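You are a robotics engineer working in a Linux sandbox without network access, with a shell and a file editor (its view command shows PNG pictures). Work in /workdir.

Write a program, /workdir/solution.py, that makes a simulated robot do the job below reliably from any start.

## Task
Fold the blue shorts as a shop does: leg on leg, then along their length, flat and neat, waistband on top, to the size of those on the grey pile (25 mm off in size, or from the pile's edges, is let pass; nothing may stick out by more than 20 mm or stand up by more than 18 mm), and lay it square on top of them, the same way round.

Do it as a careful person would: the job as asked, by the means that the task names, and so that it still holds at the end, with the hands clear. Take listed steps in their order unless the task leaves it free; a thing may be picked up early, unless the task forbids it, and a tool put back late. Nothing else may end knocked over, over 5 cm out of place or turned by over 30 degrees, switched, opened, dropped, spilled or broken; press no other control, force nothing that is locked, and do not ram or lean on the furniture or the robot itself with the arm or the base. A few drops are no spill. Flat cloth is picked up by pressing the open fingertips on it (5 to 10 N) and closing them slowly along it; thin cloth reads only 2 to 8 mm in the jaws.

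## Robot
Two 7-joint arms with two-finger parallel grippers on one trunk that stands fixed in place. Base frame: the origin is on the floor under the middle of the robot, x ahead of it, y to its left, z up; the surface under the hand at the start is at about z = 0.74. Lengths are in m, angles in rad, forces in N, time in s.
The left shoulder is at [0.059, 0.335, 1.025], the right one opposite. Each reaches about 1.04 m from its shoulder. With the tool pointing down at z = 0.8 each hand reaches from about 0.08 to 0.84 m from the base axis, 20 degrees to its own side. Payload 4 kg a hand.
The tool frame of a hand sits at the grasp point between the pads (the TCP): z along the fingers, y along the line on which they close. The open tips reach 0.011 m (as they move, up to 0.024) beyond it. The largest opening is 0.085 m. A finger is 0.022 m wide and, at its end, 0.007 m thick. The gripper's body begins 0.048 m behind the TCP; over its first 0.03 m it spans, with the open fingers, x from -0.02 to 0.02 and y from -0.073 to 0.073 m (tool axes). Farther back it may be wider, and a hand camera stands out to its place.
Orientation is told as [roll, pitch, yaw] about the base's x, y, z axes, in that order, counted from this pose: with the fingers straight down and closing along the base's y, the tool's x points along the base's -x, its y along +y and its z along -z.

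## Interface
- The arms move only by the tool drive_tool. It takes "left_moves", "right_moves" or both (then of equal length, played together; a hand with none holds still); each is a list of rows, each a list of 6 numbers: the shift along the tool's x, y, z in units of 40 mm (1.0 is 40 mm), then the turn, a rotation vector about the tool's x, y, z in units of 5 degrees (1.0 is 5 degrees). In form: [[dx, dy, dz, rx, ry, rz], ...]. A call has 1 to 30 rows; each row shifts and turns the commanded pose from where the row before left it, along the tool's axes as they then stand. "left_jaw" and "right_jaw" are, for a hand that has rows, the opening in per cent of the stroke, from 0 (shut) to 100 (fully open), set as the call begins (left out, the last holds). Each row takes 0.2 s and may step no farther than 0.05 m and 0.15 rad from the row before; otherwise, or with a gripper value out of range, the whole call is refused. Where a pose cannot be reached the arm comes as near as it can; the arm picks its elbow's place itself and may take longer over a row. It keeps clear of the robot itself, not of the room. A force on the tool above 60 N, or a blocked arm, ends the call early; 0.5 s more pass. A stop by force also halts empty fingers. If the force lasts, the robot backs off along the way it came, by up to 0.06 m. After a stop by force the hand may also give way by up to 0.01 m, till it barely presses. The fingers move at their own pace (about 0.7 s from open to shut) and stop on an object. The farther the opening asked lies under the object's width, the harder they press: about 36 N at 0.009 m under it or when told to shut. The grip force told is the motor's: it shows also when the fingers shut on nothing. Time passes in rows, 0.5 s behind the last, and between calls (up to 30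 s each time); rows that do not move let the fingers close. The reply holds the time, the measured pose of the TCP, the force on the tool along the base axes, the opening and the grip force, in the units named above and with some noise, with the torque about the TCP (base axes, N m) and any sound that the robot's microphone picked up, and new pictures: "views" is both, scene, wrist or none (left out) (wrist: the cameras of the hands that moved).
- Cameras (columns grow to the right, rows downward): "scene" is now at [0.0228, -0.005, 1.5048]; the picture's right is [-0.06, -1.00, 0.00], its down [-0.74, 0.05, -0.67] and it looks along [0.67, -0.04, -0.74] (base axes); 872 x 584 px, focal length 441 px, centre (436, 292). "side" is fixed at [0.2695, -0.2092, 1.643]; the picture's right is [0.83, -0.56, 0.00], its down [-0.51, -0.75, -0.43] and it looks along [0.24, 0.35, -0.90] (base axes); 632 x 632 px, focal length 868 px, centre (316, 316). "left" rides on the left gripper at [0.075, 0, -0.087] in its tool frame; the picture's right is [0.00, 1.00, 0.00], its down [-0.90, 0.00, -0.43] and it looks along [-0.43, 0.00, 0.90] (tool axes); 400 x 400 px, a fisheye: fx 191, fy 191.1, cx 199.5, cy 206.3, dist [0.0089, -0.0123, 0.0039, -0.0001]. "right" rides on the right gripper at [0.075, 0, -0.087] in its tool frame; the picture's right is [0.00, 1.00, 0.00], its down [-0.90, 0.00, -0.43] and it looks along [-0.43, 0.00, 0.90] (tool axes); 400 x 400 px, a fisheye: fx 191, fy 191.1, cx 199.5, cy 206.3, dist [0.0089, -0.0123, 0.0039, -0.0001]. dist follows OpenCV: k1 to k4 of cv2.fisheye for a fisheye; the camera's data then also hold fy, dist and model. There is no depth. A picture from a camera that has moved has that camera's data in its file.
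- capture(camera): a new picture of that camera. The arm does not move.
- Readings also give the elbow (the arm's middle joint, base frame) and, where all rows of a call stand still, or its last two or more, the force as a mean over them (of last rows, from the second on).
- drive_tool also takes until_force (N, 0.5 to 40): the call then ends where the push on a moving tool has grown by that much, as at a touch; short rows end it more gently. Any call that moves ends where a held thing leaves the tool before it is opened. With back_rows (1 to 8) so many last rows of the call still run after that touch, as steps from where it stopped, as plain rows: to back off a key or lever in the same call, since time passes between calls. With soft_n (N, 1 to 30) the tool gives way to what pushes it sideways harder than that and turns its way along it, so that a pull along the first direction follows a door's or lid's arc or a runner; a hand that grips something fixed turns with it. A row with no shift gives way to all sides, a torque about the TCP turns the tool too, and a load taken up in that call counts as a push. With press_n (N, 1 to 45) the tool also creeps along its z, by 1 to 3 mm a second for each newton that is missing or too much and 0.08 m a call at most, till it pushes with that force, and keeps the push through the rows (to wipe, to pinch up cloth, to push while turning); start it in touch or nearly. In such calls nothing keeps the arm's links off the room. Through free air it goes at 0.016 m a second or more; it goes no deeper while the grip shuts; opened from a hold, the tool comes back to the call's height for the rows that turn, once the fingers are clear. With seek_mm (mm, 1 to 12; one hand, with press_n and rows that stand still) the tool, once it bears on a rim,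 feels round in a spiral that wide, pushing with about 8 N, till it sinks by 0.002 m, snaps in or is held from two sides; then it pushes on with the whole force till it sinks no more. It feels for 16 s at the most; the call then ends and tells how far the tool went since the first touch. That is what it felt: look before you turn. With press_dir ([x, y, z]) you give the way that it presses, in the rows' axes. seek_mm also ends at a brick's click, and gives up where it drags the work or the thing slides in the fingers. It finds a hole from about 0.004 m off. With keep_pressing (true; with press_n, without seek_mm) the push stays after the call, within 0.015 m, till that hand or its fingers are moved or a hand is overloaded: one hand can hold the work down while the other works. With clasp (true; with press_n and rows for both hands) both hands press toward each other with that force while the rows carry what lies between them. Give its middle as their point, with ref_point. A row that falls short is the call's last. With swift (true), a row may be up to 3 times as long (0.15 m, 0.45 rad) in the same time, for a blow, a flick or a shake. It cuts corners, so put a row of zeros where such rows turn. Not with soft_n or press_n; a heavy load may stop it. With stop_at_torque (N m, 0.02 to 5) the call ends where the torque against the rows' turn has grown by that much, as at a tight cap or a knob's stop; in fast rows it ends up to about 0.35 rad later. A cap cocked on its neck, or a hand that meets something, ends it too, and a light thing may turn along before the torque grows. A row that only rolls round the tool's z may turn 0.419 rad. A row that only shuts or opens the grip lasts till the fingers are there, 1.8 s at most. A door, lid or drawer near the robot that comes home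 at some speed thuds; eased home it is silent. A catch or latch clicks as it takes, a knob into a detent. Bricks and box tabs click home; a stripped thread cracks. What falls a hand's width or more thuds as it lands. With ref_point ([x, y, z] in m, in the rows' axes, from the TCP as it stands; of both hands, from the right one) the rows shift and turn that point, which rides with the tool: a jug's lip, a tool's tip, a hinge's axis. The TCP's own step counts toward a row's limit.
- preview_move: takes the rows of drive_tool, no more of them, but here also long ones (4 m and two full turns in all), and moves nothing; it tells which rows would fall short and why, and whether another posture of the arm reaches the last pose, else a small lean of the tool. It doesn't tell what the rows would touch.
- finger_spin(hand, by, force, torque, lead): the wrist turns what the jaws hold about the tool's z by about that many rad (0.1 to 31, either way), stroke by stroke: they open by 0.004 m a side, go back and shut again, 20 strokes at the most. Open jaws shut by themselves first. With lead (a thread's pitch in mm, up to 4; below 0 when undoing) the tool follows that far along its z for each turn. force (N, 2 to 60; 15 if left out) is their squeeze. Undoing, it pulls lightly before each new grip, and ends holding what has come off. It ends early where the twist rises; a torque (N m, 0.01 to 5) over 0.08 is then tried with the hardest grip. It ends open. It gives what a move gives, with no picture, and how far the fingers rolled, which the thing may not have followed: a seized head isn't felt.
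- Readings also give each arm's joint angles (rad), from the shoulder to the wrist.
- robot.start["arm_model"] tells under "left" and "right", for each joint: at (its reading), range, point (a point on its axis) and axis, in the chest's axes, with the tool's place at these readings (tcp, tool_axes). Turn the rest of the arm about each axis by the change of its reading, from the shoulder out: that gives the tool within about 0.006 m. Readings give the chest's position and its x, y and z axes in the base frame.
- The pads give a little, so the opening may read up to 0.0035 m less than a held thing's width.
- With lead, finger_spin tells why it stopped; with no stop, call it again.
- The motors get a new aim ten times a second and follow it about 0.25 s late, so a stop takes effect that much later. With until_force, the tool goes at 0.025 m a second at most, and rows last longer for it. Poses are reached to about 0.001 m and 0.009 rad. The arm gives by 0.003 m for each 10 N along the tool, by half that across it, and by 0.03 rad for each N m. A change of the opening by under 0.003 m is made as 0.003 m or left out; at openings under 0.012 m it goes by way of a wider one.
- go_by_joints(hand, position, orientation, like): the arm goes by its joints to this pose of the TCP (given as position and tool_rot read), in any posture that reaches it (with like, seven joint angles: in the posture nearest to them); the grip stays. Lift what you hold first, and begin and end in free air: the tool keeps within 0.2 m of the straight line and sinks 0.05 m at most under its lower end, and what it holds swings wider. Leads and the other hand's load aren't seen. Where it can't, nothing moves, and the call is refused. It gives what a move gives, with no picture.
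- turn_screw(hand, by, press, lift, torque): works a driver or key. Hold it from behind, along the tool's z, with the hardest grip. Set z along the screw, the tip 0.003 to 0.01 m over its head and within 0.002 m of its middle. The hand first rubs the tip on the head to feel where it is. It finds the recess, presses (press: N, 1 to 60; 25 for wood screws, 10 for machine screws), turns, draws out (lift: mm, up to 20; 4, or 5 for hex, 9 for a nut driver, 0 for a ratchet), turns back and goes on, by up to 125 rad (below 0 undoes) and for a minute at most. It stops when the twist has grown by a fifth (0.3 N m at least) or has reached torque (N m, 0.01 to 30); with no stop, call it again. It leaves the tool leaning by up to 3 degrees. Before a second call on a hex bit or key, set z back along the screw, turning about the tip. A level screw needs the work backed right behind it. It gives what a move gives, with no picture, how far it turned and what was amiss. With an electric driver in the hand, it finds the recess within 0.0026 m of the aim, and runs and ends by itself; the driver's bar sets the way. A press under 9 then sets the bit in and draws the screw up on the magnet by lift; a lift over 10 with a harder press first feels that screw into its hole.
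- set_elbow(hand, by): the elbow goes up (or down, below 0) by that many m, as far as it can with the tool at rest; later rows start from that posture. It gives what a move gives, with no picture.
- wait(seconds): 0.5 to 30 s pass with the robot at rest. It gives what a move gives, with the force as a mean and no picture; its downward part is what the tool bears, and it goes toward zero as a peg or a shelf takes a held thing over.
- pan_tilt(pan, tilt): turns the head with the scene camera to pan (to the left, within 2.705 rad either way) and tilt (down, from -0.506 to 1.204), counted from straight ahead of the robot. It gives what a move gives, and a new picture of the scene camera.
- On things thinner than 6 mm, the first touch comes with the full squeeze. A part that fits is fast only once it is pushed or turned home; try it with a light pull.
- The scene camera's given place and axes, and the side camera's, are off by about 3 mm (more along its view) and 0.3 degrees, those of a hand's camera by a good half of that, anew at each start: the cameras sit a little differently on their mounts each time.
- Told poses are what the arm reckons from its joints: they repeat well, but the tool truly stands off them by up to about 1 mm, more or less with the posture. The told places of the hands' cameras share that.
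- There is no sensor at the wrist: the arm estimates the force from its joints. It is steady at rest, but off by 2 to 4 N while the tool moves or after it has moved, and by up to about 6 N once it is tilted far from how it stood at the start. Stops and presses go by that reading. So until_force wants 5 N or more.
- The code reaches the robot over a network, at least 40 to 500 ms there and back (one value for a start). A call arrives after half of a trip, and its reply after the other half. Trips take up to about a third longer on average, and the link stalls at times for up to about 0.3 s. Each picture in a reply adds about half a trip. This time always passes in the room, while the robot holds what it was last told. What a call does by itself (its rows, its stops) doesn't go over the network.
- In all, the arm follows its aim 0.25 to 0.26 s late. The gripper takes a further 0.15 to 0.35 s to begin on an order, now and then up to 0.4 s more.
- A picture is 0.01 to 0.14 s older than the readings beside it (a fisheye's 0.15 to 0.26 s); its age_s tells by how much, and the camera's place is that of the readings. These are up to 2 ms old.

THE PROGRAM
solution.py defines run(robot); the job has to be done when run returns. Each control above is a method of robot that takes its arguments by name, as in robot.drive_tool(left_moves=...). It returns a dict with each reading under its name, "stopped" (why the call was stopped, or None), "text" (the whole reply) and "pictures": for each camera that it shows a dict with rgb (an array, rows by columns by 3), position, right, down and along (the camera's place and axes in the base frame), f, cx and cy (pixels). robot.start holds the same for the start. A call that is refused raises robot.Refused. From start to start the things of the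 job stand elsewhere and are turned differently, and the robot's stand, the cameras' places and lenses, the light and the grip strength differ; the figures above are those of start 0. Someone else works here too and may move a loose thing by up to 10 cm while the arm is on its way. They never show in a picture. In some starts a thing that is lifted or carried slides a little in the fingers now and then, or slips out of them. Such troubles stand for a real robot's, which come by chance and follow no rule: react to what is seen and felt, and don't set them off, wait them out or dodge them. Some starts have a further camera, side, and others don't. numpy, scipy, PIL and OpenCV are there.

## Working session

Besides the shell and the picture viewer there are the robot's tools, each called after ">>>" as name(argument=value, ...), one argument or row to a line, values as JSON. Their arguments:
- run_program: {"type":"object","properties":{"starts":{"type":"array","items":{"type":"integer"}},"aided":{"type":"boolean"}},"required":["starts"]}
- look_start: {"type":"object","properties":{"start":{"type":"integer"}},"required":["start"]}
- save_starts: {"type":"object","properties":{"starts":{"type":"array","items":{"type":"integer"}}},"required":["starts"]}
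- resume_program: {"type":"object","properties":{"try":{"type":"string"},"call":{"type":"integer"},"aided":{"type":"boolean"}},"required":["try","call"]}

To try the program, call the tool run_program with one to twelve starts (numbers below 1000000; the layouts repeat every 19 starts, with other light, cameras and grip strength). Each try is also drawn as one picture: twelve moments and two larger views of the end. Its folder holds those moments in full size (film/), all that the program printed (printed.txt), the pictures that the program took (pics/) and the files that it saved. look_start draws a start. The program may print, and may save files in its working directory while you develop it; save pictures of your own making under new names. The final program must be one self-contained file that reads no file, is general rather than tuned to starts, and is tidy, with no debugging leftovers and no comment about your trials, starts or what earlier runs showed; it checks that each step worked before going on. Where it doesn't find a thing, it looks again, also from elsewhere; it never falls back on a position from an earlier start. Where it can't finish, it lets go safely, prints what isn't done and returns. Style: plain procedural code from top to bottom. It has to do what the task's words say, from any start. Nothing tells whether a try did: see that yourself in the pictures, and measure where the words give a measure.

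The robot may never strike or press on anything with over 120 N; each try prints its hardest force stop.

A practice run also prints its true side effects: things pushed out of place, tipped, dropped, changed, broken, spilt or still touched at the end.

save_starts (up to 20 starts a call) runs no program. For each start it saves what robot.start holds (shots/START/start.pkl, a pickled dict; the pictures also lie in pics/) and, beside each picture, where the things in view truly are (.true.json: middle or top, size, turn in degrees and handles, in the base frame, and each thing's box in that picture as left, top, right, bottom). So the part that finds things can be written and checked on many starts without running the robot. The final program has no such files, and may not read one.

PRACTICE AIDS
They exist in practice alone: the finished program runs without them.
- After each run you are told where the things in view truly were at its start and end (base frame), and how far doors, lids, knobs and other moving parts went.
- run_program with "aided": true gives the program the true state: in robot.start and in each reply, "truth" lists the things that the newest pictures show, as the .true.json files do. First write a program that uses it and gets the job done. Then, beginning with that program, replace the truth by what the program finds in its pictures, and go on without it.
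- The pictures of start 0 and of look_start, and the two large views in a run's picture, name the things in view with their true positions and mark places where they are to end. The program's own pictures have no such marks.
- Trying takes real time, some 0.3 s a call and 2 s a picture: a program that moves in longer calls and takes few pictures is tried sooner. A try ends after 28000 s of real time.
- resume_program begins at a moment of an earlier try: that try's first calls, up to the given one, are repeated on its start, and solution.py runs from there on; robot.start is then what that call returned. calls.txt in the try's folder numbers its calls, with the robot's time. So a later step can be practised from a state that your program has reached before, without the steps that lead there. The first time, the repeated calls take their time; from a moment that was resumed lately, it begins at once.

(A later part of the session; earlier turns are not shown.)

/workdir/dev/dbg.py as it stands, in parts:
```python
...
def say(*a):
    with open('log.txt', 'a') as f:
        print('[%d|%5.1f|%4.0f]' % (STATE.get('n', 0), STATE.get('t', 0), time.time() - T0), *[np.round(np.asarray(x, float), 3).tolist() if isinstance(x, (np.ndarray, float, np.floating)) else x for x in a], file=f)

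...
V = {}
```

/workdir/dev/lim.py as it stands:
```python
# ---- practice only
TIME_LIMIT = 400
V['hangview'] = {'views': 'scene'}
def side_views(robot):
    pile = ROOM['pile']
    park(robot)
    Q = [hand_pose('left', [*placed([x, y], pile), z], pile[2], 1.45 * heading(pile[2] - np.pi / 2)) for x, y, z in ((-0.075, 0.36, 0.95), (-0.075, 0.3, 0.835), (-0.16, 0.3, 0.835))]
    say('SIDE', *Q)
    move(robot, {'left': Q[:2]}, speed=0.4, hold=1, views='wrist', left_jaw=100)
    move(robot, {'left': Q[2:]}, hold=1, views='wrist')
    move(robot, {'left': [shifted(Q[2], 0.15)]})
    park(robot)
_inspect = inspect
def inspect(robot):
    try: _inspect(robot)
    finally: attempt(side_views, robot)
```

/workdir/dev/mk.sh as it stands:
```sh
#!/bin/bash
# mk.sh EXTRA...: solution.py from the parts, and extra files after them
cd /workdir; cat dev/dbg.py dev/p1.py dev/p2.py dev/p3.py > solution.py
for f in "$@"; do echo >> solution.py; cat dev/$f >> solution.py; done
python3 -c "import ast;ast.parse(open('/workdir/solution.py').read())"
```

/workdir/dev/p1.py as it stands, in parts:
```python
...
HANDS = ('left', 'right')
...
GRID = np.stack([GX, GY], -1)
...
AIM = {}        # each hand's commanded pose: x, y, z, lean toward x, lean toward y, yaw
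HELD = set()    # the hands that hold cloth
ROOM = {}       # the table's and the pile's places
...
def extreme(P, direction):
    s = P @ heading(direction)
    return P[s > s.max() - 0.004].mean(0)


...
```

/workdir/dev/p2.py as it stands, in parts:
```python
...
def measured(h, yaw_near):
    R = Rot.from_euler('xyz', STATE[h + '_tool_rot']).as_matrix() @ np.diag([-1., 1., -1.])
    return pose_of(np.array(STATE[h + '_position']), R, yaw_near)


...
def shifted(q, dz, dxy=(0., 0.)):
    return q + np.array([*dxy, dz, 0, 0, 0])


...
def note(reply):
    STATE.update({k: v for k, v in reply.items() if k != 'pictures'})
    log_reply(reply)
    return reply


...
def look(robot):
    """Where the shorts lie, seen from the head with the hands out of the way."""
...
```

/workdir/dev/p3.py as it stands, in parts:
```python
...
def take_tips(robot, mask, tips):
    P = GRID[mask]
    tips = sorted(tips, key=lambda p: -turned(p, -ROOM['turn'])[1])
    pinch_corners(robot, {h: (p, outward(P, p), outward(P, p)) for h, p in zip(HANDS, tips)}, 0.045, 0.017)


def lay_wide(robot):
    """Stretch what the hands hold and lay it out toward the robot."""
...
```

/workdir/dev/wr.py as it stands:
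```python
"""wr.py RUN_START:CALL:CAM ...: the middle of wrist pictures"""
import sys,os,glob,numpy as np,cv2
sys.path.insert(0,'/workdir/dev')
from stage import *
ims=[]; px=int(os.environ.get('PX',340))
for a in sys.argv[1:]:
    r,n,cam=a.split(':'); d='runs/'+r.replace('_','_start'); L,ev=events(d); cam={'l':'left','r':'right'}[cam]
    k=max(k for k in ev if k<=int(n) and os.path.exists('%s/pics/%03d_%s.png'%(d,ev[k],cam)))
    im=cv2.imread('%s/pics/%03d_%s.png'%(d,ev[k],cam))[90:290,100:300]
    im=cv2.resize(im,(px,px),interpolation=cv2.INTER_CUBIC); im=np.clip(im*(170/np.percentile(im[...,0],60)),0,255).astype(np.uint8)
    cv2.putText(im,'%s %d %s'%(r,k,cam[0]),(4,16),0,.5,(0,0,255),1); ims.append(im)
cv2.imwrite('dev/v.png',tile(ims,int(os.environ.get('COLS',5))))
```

```bash
cd /workdir; grep -h -E 'HANG|SIDE|SETUP' /tmp/fake/x_start{9,10,13,17,3,14}/log.txt | cut -c1-250; sed -n '/^def draw_out/,/^def far_tip/p' dev/p3.py
```

```text
[5|  6.3|   0] SETUP {'hangview': {'views': 'scene'}} {'turn': np.float64(0.008726646259971648), 'near': np.float64(0.31625764565621195), 'left': np.float64(0.7807550333772313), 'pile': array([ 0.598     , -0.185     ,  0.19198622]), 'edge': np.float
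[11| 16.4|   0] HANG 1.46 0.7
[18| 31.3|   1] HANG 1.24 0.55
[30| 53.8|   1] HANG 1.26 0.47
[76|141.1|   2] SIDE [0.451, 0.178, 0.953, 0.277, -1.423, 0.192] [0.463, 0.119, 0.838, 0.277, -1.423, 0.192] [0.379, 0.103, 0.838, 0.277, -1.423, 0.192]
[5|  6.3|   0] SETUP {'hangview': {'views': 'scene'}} {'turn': np.float64(0.0), 'near': np.float64(0.4754890219560899), 'left': np.float64(0.4422772055888207), 'pile': array([ 0.721     , -0.601     , -0.10471976]), 'edge': np.float64(-0.431743241781
[11| 18.0|   0] HANG 1.46 0.7
[18| 32.5|   1] HANG 1.24 0.51
[30| 55.0|   1] HANG 1.26 0.47
[80|155.3|   2] SIDE [0.478, -0.128, 0.953, 0.572, -1.333, 0.405] [0.502, -0.183, 0.838, 0.572, -1.333, 0.405] [0.424, -0.217, 0.838, 0.572, -1.333, 0.405]
[5|  6.3|   0] SETUP {'hangview': {'views': 'scene'}} {'turn': np.float64(0.0), 'near': np.float64(0.3163194479938679), 'left': np.float64(0.897208109719736), 'pile': array([ 0.653     , -0.095     ,  0.10471976]), 'edge': np.float64(0.07336676478648
[11| 16.4|   1] HANG 1.46 0.7
[18| 31.9|   1] HANG 1.24 0.55
[30| 54.8|   1] HANG 1.26 0.47
[76|142.3|   2] SIDE [0.538, 0.279, 0.953, 0.152, -1.442, 0.105] [0.545, 0.219, 0.838, 0.152, -1.442, 0.105] [0.46, 0.211, 0.838, 0.152, -1.442, 0.105]
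[5|  6.3|   0] SETUP {'hangview': {'views': 'scene'}} {'turn': np.float64(0.0), 'near': np.float64(0.22077423239013444), 'left': np.float64(0.8885210286402326), 'pile': array([ 0.485     , -0.107     , -0.38397244]), 'edge': np.float64(0.088212571423
[11| 16.2|   0] HANG 1.46 0.7
[18| 31.5|   1] HANG 1.24 0.55
[30| 54.4|   1] HANG 1.26 0.47
[76|142.7|   2] SIDE [0.559, 0.277, 0.953, -0.543, -1.344, -0.384] [0.537, 0.222, 0.838, -0.543, -1.344, -0.384] [0.458, 0.253, 0.838, -0.543, -1.344, -0.384]
[5|  6.3|   0] SETUP {'hangview': {'views': 'scene'}} {'turn': np.float64(0.0), 'near': np.float64(0.2740217731958726), 'left': np.float64(0.3498263092783487), 'pile': array([ 0.596     , -0.747     , -0.26179939]), 'edge': np.float64(-0.561375000010
[11| 17.4|   1] HANG 1.46 0.7
[18| 32.1|   1] HANG 1.24 0.55
[30| 53.4|   1] HANG 1.26 0.57
[80|152.9|   3] SIDE [0.378, -0.23, 0.953, 0.522, -1.353, 0.368] [0.4, -0.286, 0.838, 0.522, -1.353, 0.368] [0.323, -0.316, 0.838, 0.336, -1.427, 0.368]
[5|  6.3|   0] SETUP {'hangview': {'views': 'scene'}} {'turn': np.float64(0.0), 'near': np.float64(0.4173161559888571), 'left': np.float64(0.48869272284122417), 'pile': array([ 0.699     , -0.47      ,  0.41887902]), 'edge': np.float64(-0.27308427060
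[11| 16.8|   0] HANG 1.46 0.7
[18| 31.3|   1] HANG 1.24 0.55
[30| 53.6|   1] HANG 1.26 0.51
[76|141.9|   2] SIDE [0.474, -0.15, 0.953, 0.59, -1.325, 0.419] [0.499, -0.205, 0.838, 0.59, -1.325, 0.419] [0.421, -0.239, 0.838, 0.59, -1.325, 0.419]
def draw_out(robot, mask):
    """Hang the shorts by one point and draw them out: what trails last is a corner. End with a far-apart pair in the hands."""
    P = GRID[mask]
    U = turned(P, -ROOM['turn'])
    P = P[(U[:, 0] > ROOM['near'] + 0.01) & (U[:, 1] < ROOM['left'] - 0.02)]
    if len(P) < 200:
        raise Lost('the shorts are off the table')
    near = P[np.linalg.norm(P - SHOULDER['left'][:2], axis=1) < 0.92]
    if len(near) < len(P) / 2:
        corner = extreme(P, ROOM['turn'] + 2.2)
        pinch_corners(robot, {'right': (corner, outward(P, corner), outward(P, corner))}, 0.045, 0.024)
        move(robot, {'right': [hand_pose('right', tip('right') + [0, 0, 0.3], AIM['right'][5])]})
        raise Lost('the shorts lie too far to the right')
    corner = near[np.argmax(np.linalg.norm(near - P.mean(0) + 0.03 * heading(ROOM['turn'] + np.pi + 2.4 * COUNT['draws']), axis=1))]
    COUNT['draws'] += 1
    out = outward(P, corner)
    trail = ROOM['turn'] - np.pi / 2
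    end = on_table(ROOM['lane'], min(max(ROOM['edge'] + 0.06, -0.3) + 0.7, ROOM['left'] - 0.06))
    for i in range(4):
        pinch_corners(robot, {'left': (corner, out, out + np.pi / 2)}, 0.045, 0.018 if i else 0.024)
        hang_and_lay(robot, {'left': end}, trail, 0.72, 0.7, {'left': angle(end - SHOULDER['left'][:2]) - 0.3}, 0.2)
        P = GRID[shorts_mask(head_view(robot))]
        corner = extreme(P, trail)
        out = outward(P, corner)
        length = np.linalg.norm(corner - tip('left')[:2])
        say('tip', corner, length)
        if length > (0.55, 0.48, 0.45, 0)[i]:
            break
        move(robot, {'left': [hand_pose('left', [*(end + 0.17 * heading(trail)), TABLE_Z + 0.06], AIM['left'][5])]}, speed=0.4)
        let_go(robot, ['left'])
    pinch_corners(robot, {'right': (corner, out, out + np.pi / 2)}, 0.045, 0.018)


def far_tip_and_end(mask):
```

```bash
cd /workdir; grep -E 'STATE|pinch|SETUP' runs/027_start41/log.txt | cut -c1-330 | head -12; grep TRUTH runs/027_start41/log.txt | grep -E '^\[(45|57|70|136)\|' | cut -c1-160; sed -n 44,49p runs/027_start41/calls.txt | cut -c1-150;  PX=400 COLS=4 python3 dev/wr.py 027_41:46:r 027_41:46:l 027_54:57:r 027_54:93:l 027_54:116:l 027_54:116:r 027_54:141:l 027_54:141:r
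```

```text
[5| 18.6|  34] SETUP {'limit': 330} {'turn': np.float64(-0.008726646259971648), 'near': np.float64(0.2731022797223772), 'left': np.float64(0.3478300430673096), 'pile': array([ 0.57785249, -0.73355255, -0.29685029]), 'edge': np.float64(-0.5405517302185207), 'waist': 0.385, 'middle': np.float64(0.027830043067309573), 'lane': 0.48}
[6| 18.6|  36] STATE 0 0 0.05 [0.406, -0.28, -0.339] 0.401 0.385
[7| 24.1|  43] pinch ('left', [0.41, -0.29], [0.407, -0.28])
[17| 43.1| 227] pinch ('left', [0.499, -0.04], [0.503, -0.05])
[27| 64.1| 439] pinch ('left', [0.399, -0.178], [0.398, -0.188])
[34| 80.3| 593] pinch ('right', [0.513, -0.346], [0.507, -0.348])
[45|102.8| 756] STATE 2 0 0.176 [0.815, 0.03, 3.158] 0.957 0.408
[46|105.9| 761] pinch ('left', [0.815, 0.203], [0.79, 0.206]) ('right', [0.81, -0.118], [0.807, -0.117])
[57|128.1| 918] STATE 0 1 0.215 [0.396, 0.043, -0.046] 0.897 0.472
[58|131.1| 922] pinch ('left', [0.874, 0.291], [0.876, 0.293]) ('right', [0.839, -0.243], [0.848, -0.229])
[70|155.2|1152] STATE 2 1 0.167 [0.738, 0.006, 3.138] 0.963 0.455
[71|158.4|1158] pinch ('left', [0.746, 0.181], [0.732, 0.184]) ('right', [0.34, -0.312], [0.336, -0.312])
[45|102.8| 756]    TRUTH 0.776 0.74 [[0.346, -0.269, 0.751], [0.368, 0.311, 0.767], [0.794, 0.208, 0.754], [0.784, -0.109, 0.741]] [0.815, 0.027, 0.747] [[0.794
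[57|128.1| 918]    TRUTH 0.776 0.9 [[0.811, -0.213, 0.741], [0.874, 0.285, 0.741], [0.406, 0.218, 0.757], [0.423, -0.097, 0.771]] [0.388, 0.032, 0.742] [[0.403,
[70|155.2|1152]    TRUTH 0.782 0.7 [[0.373, -0.299, 0.748], [0.376, 0.323, 0.762], [0.734, 0.181, 0.749], [0.705, -0.129, 0.741]] [0.736, 0.002, 0.753] [[0.735,
[136|301.7|2406]    TRUTH 0.779 0.7 [[0.357, -0.281, 0.748], [0.399, 0.388, 0.69], [0.59, 0.356, 0.75], [0.702, 0.047, 0.742]] [0.673, 0.193, 0.746] [[0.59, 0.3
44 102.8 s drive_tool
45 102.9 s capture
46 105.9 s drive_tool
47 107.4 s drive_tool
48 108.4 s drive_tool
49 110.1 s drive_tool
```

View /workdir/dev/v.png

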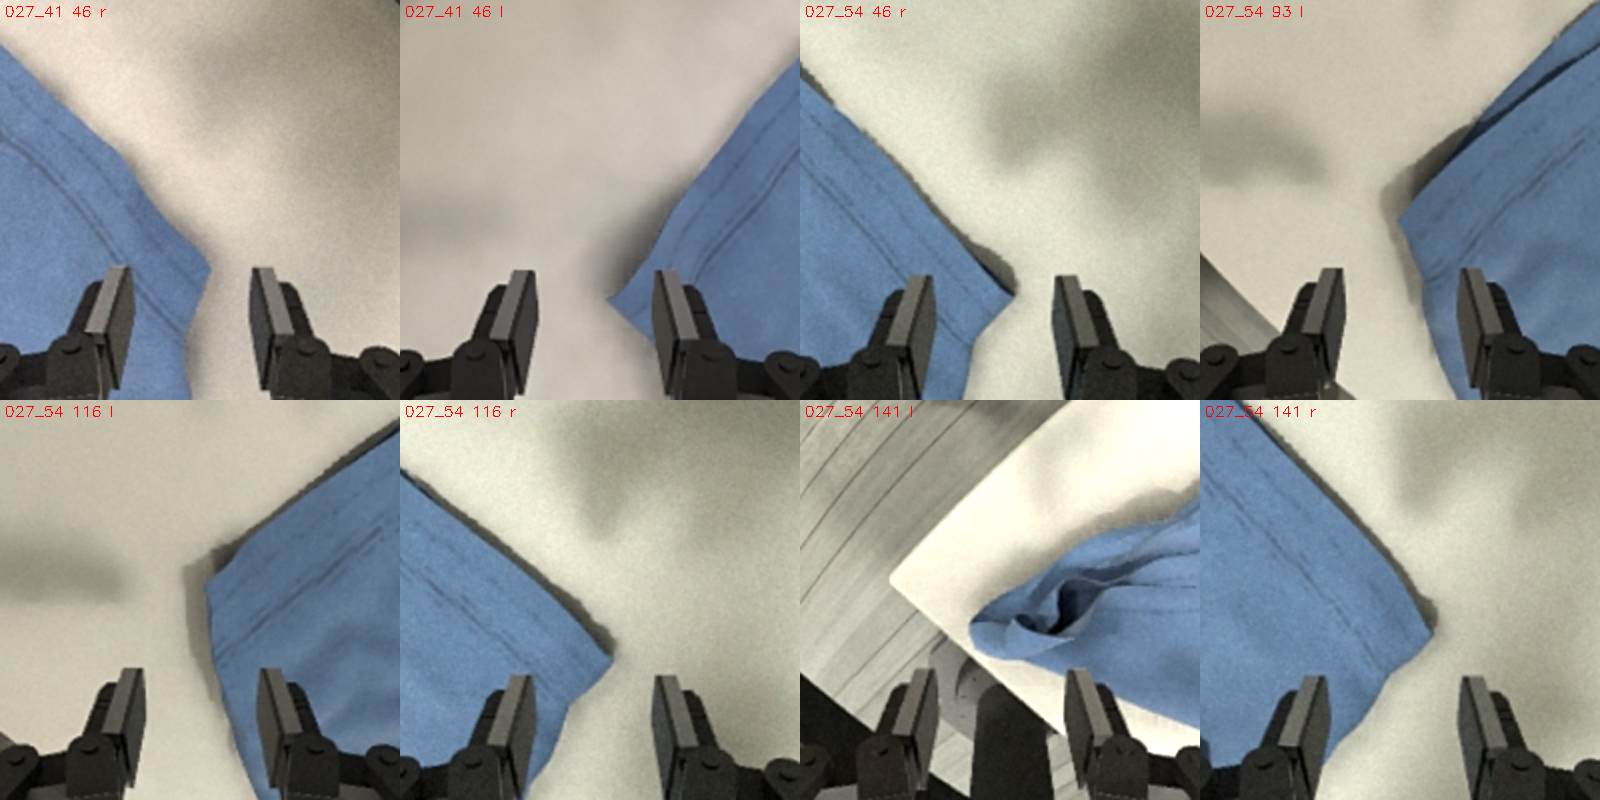

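```bash
cd /workdir/dev; cat > x6.py <<'E'
# ---- resumed experiments
_run = run
def resumed(robot, room):
    note(robot.start)
    for h in HANDS: AIM[h] = measured(h, 0.)
    ROOM.update(room)
_move = move
def move(robot, paths, **k):
    r = _move(robot, paths, **k)
    if V.get('shake') and k.get('views') == 'scene' and HELD:
        _move(robot, {h: [shifted(AIM[h], z) for z in (0.12, 0, 0.12, 0, 0.12, 0)] for h in HELD}, speed=0.62, hold=2, views='scene')
    return r
def run(robot):
    if robot.start['t'] < 1: return _run(robot)
    say('WALL', time.strftime('%H:%M:%S'))
    resumed(robot, dict(turn=-0.0087, near=0.273, left=0.348, pile=np.array([0.578, -0.7336, -0.297]), edge=-0.54, waist=0.385, middle=0.028, lane=0.48))
    V['shake'] = 1
    mask = look(robot)
    take_tips(robot, mask, [extreme(GRID[mask], np.pi + a) for a in (0.85, -0.85)])
    lay_wide(robot)
    look(robot)
    say('WALL', time.strftime('%H:%M:%S'))
E
./mk.sh lim.py x6.py
```

```text
(no output)
```

>>> run_program(
  starts=[114,60,63,64,66,67,69,70,71,73,74,75],
  aided=true,
)

```text
start 114: the program ran to its end; ended at 213 s after 91 calls; force stops 0; side effects: none; picture: runs/030_start114/film.png
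truly, at the start (base frame, m): blue shorts middle [0.492, -0.053, 0.769], its own corners (two of the hem, then the upper outer ends) [[0.429, 0.019, 0.748], [0.402, -0.095, 0.741], [0.562, -0.084, 0.742], [0.478, 0.045, 0.745]], the middle of its top edge [0.581, 0.02, 0.742], 20% lying open; folded grey shorts middle [0.49, -0.463, 0.764], turned -97.0 degrees; folded grey shorts middle [0.483, -0.467, 0.748], turned -100.0 degrees
truly, at the end (base frame, m): blue shorts middle [0.485, -0.442, 0.783], its own corners (two of the hem, then the upper outer ends) [[0.536, -0.623, 0.78], [0.531, -0.596, 0.779], [0.603, -0.47, 0.794], [0.623, -0.517, 0.779]], the middle of its top edge [0.64, -0.367, 0.788], 30% lying open; folded grey shorts middle [0.49, -0.463, 0.764], turned -97.0 degrees; folded grey shorts middle [0.483, -0.467, 0.748], turned -100.0 degrees
The shorts lie folded on the pile.

start 60: the program ran to its end; ended at 269 s after 118 calls; force stops 0; side effects: none; picture: runs/030_start60/film.png
truly, at the start (base frame, m): blue shorts middle [0.528, -0.225, 0.769], its own corners (two of the hem, then the upper outer ends) [[0.457, -0.162, 0.748], [0.444, -0.278, 0.741], [0.602, -0.248, 0.742], [0.502, -0.13, 0.745]], the middle of its top edge [0.608, -0.142, 0.742], 20% lying open; folded grey shorts middle [0.586, -0.747, 0.764], turned -105.0 degrees; folded grey shorts middle [0.584, -0.747, 0.748], turned -107.0 degrees
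truly, at the end (base frame, m): blue shorts middle [0.58, -0.727, 0.782], its own corners (two of the hem, then the upper outer ends) [[0.621, -0.884, 0.781], [0.592, -0.911, 0.783], [0.705, -0.817, 0.786], [0.679, -0.8, 0.803]], the middle of its top edge [0.74, -0.63, 0.796], 31% lying open; folded grey shorts middle [0.582, -0.744, 0.764], turned -105.0 degrees; folded grey shorts middle [0.583, -0.74, 0.748], turned -106.0 degrees
The shorts lie folded on the pile.

start 63: the program ran to its end; ended at 322 s after 145 calls; force stops 0; side effects: none; picture: runs/030_start63/film.png
truly, at the start (base frame, m): blue shorts middle [0.411, -0.197, 0.769], its own corners (two of the hem, then the upper outer ends) [[0.36, -0.117, 0.748], [0.316, -0.226, 0.741], [0.476, -0.239, 0.742], [0.412, -0.098, 0.745]], the middle of its top edge [0.51, -0.139, 0.742], 20% lying open; folded grey shorts middle [0.504, -0.535, 0.764], turned -70.0 degrees; folded grey shorts middle [0.496, -0.536, 0.748], turned -73.0 degrees
truly, at the end (base frame, m): blue shorts middle [0.478, -0.52, 0.782], its own corners (two of the hem, then the upper outer ends) [[0.622, -0.653, 0.773], [0.62, -0.625, 0.779], [0.592, -0.504, 0.802], [0.626, -0.486, 0.776]], the middle of its top edge [0.524, -0.353, 0.791], 31% lying open; folded grey shorts middle [0.504, -0.535, 0.764], turned -70.0 degrees; folded grey shorts middle [0.496, -0.536, 0.748], turned -73.0 degrees
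The shorts lie folded on the pile.

start 64: the program ran to its end; ended at 251 s after 109 calls; force stops 0; side effects: none; picture: runs/030_start64/film.png
truly, at the start (base frame, m): blue shorts middle [0.508, -0.066, 0.769], its own corners (two of the hem, then the upper outer ends) [[0.438, -0.002, 0.748], [0.424, -0.119, 0.741], [0.581, -0.089, 0.742], [0.483, 0.029, 0.745]], the middle of its top edge [0.589, 0.017, 0.742], 20% lying open; folded grey shorts middle [0.455, -0.498, 0.764], turned -98.0 degrees; folded grey shorts middle [0.448, -0.501, 0.748], turned -101.0 degrees
truly, at the end (base frame, m): blue shorts middle [0.444, -0.48, 0.782], its own corners (two of the hem, then the upper outer ends) [[0.495, -0.627, 0.775], [0.509, -0.646, 0.785], [0.581, -0.543, 0.783], [0.562, -0.529, 0.798]], the middle of its top edge [0.59, -0.369, 0.797], 30% lying open; folded grey shorts middle [0.455, -0.498, 0.764], turned -98.0 degrees; folded grey shorts middle [0.448, -0.501, 0.748], turned -101.0 degrees
The shorts lie folded on the pile.

start 66: the program ran to its end; ended at 251 s after 93 calls; force stops 0; side effects: none; picture: runs/030_start66/film.png
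truly, at the start (base frame, m): blue shorts middle [0.575, 0.184, 0.769], its own corners (two of the hem, then the upper outer ends) [[0.542, 0.274, 0.748], [0.476, 0.177, 0.741], [0.629, 0.13, 0.742], [0.597, 0.281, 0.745]], the middle of its top edge [0.684, 0.22, 0.742], 20% lying open; folded grey shorts middle [0.588, -0.185, 0.764], turned -79.0 degrees; folded grey shorts middle [0.585, -0.191, 0.748], turned -82.0 degrees
truly, at the end (base frame, m): blue shorts middle [0.578, -0.162, 0.782], its own corners (two of the hem, then the upper outer ends) [[0.688, -0.319, 0.789], [0.685, -0.3, 0.77], [0.715, -0.17, 0.808], [0.744, -0.158, 0.789]], the middle of its top edge [0.672, -0.004, 0.802], 30% lying open
The shorts lie folded on the pile.

start 67: the program ran to its end; ended at 485 s after 183 calls; force stops 0; side effects: none; picture: runs/030_start67/film.png
truly, at the start (base frame, m): blue shorts middle [0.677, -0.214, 0.769], its own corners (two of the hem, then the upper outer ends) [[0.609, -0.148, 0.748], [0.591, -0.264, 0.741], [0.75, -0.239, 0.742], [0.655, -0.118, 0.745]], the middle of its top edge [0.76, -0.134, 0.742], 20% lying open; folded grey shorts middle [0.711, -0.601, 0.764], turned -96.0 degrees; folded grey shorts middle [0.703, -0.606, 0.748], turned -98.0 degrees
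truly, at the end (base frame, m): blue shorts middle [0.703, -0.578, 0.782], its own corners (two of the hem, then the upper outer ends) [[0.782, -0.682, 0.785], [0.74, -0.752, 0.784], [0.837, -0.662, 0.791], [0.801, -0.633, 0.801]], the middle of its top edge [0.852, -0.482, 0.801], 32% lying open
The shorts lie folded on the pile.

start 69: the program ran to its end; ended at 359 s after 154 calls; force stops 0; side effects: none; picture: runs/030_start69/film.png
truly, at the start (base frame, m): blue shorts middle [0.649, -0.239, 0.769], its own corners (two of the hem, then the upper outer ends) [[0.574, -0.181, 0.748], [0.569, -0.298, 0.741], [0.724, -0.257, 0.742], [0.617, -0.146, 0.745]], the middle of its top edge [0.723, -0.151, 0.742], 20% lying open; folded grey shorts middle [0.638, -0.619, 0.764], turned -107.0 degrees; folded grey shorts middle [0.637, -0.618, 0.748], turned -110.0 degrees
truly, at the end (base frame, m): blue shorts middle [0.62, -0.608, 0.783], its own corners (two of the hem, then the upper outer ends) [[0.622, -0.736, 0.798], [0.638, -0.75, 0.778], [0.735, -0.672, 0.794], [0.747, -0.711, 0.783]], the middle of its top edge [0.785, -0.542, 0.786], 29% lying open; folded grey shorts middle [0.635, -0.62, 0.764], turned -107.0 degrees; folded grey shorts middle [0.634, -0.616, 0.748], turned -108.0 degrees
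The shorts lie folded on the pile.

start 70: the program ran to its end; ended at 320 s after 129 calls; force stops 0; side effects: none; picture: runs/030_start70/film.png
truly, at the start (base frame, m): blue shorts middle [0.589, 0.291, 0.769], its own corners (two of the hem, then the upper outer ends) [[0.551, 0.378, 0.748], [0.491, 0.278, 0.741], [0.646, 0.24, 0.742], [0.605, 0.389, 0.745]], the middle of its top edge [0.696, 0.334, 0.742], 20% lying open; folded grey shorts middle [0.643, -0.095, 0.764], turned -84.0 degrees; folded grey shorts middle [0.638, -0.106, 0.748], turned -87.0 degrees
truly, at the end (base frame, m): blue shorts middle [0.635, -0.08, 0.782], its own corners (two of the hem, then the upper outer ends) [[0.69, -0.253, 0.79], [0.705, -0.232, 0.777], [0.761, -0.111, 0.809], [0.79, -0.093, 0.787]], the middle of its top edge [0.742, 0.058, 0.797], 30% lying open
The shorts lie folded on the pile.

start 71: the program ran to its end; ended at 360 s after 148 calls; force stops 0; side effects: none; picture: runs/030_start71/film.png
truly, at the start (base frame, m): blue shorts middle [0.608, -0.139, 0.769], its own corners (two of the hem, then the upper outer ends) [[0.55, -0.063, 0.748], [0.516, -0.176, 0.741], [0.676, -0.174, 0.742], [0.6, -0.04, 0.745]], the middle of its top edge [0.702, -0.071, 0.742], 20% lying open; folded grey shorts middle [0.689, -0.47, 0.764], turned -66.0 degrees; folded grey shorts middle [0.677, -0.468, 0.748], turned -68.0 degrees
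truly, at the end (base frame, m): blue shorts middle [0.673, -0.456, 0.782], its own corners (two of the hem, then the upper outer ends) [[0.787, -0.592, 0.779], [0.809, -0.564, 0.783], [0.819, -0.453, 0.794], [0.827, -0.416, 0.777]], the middle of its top edge [0.742, -0.293, 0.798], 31% lying open; folded grey shorts middle [0.689, -0.47, 0.764], turned -66.0 degrees
The shorts lie folded on the pile.

start 73: the program ran to its end; ended at 466 s after 201 calls; force stops 0; side effects: none; picture: runs/030_start73/film.png
truly, at the start (base frame, m): blue shorts middle [0.608, -0.16, 0.769], its own corners (two of the hem, then the upper outer ends) [[0.578, -0.069, 0.748], [0.509, -0.164, 0.741], [0.661, -0.216, 0.742], [0.633, -0.064, 0.745]], the middle of its top edge [0.719, -0.127, 0.742], 20% lying open; folded grey shorts middle [0.646, -0.542, 0.764], turned -101.0 degrees; folded grey shorts middle [0.641, -0.544, 0.748], turned -104.0 degrees
truly, at the end (base frame, m): blue shorts middle [0.656, -0.523, 0.782], its own corners (two of the hem, then the upper outer ends) [[0.685, -0.705, 0.777], [0.692, -0.694, 0.759], [0.769, -0.582, 0.797], [0.79, -0.594, 0.785]], the middle of its top edge [0.8, -0.417, 0.795], 30% lying open; folded grey shorts middle [0.644, -0.539, 0.764], turned -101.0 degrees; folded grey shorts middle [0.64, -0.537, 0.748], turned -103.0 degrees
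The shorts lie folded on the pile.

start 74: the program ran to its end; ended at 264 s after 116 calls; force stops 0; side effects: none; picture: runs/030_start74/film.png
truly, at the start (base frame, m): blue shorts middle [0.494, 0.295, 0.769], its own corners (two of the hem, then the upper outer ends) [[0.444, 0.376, 0.748], [0.398, 0.268, 0.741], [0.558, 0.252, 0.742], [0.497, 0.394, 0.745]], the middle of its top edge [0.594, 0.351, 0.742], 20% lying open; folded grey shorts middle [0.475, -0.107, 0.764], turned -112.0 degrees; folded grey shorts middle [0.477, -0.103, 0.748], turned -115.0 degrees
truly, at the end (base frame, m): blue shorts middle [0.475, -0.082, 0.782], its own corners (two of the hem, then the upper outer ends) [[0.483, -0.259, 0.781], [0.526, -0.231, 0.787], [0.567, -0.171, 0.8], [0.601, -0.171, 0.793]], the middle of its top edge [0.626, -0.007, 0.797], 30% lying open
The shorts lie folded on the pile.

start 75: the program ran to its end; ended at 290 s after 104 calls; force stops 0; side effects: none; picture: runs/030_start75/film.png
truly, at the start (base frame, m): blue shorts middle [0.556, -0.093, 0.769], its own corners (two of the hem, then the upper outer ends) [[0.476, -0.041, 0.748], [0.482, -0.159, 0.741], [0.633, -0.103, 0.742], [0.515, -0.003, 0.745]], the middle of its top edge [0.622, 0.003, 0.742], 20% lying open; folded grey shorts middle [0.618, -0.442, 0.764], turned -90.0 degrees; folded grey shorts middle [0.61, -0.455, 0.748], turned -93.0 degrees
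truly, at the end (base frame, m): blue shorts middle [0.614, -0.415, 0.782], its own corners (two of the hem, then the upper outer ends) [[0.688, -0.599, 0.78], [0.689, -0.574, 0.772], [0.739, -0.456, 0.796], [0.759, -0.456, 0.788]], the middle of its top edge [0.731, -0.281, 0.799], 31% lying open; folded grey shorts middle [0.618, -0.442, 0.764], turned -90.0 degrees; folded grey shorts middle [0.61, -0.455, 0.748], turned -93.0 degrees
The shorts lie folded on the pile.
```

>>> resume_program(
  try="027_start41",
  call=45,
  aided=true,
)

```text
start 41: the program ran to its end; ended at 133 s after 14 calls; force stops 0; side effects: none; picture: runs/031_start41/film.png
truly, at the start (base frame, m): blue shorts middle [0.528, -0.225, 0.769], its own corners (two of the hem, then the upper outer ends) [[0.457, -0.162, 0.748], [0.444, -0.278, 0.741], [0.602, -0.248, 0.742], [0.502, -0.13, 0.745]], the middle of its top edge [0.608, -0.142, 0.742], 20% lying open; folded grey shorts middle [0.586, -0.747, 0.764], turned -105.0 degrees; folded grey shorts middle [0.584, -0.747, 0.748], turned -107.0 degrees
truly, at the end (base frame, m): blue shorts middle [0.575, 0.029, 0.747], its own corners (two of the hem, then the upper outer ends) [[0.342, -0.263, 0.758], [0.357, 0.33, 0.77], [0.786, 0.205, 0.755], [0.79, -0.148, 0.752]], the middle of its top edge [0.797, 0.024, 0.752], 74% lying open; folded grey shorts middle [0.586, -0.747, 0.764], turned -105.0 degrees; folded grey shorts middle [0.584, -0.747, 0.748], turned -107.0 degrees
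```

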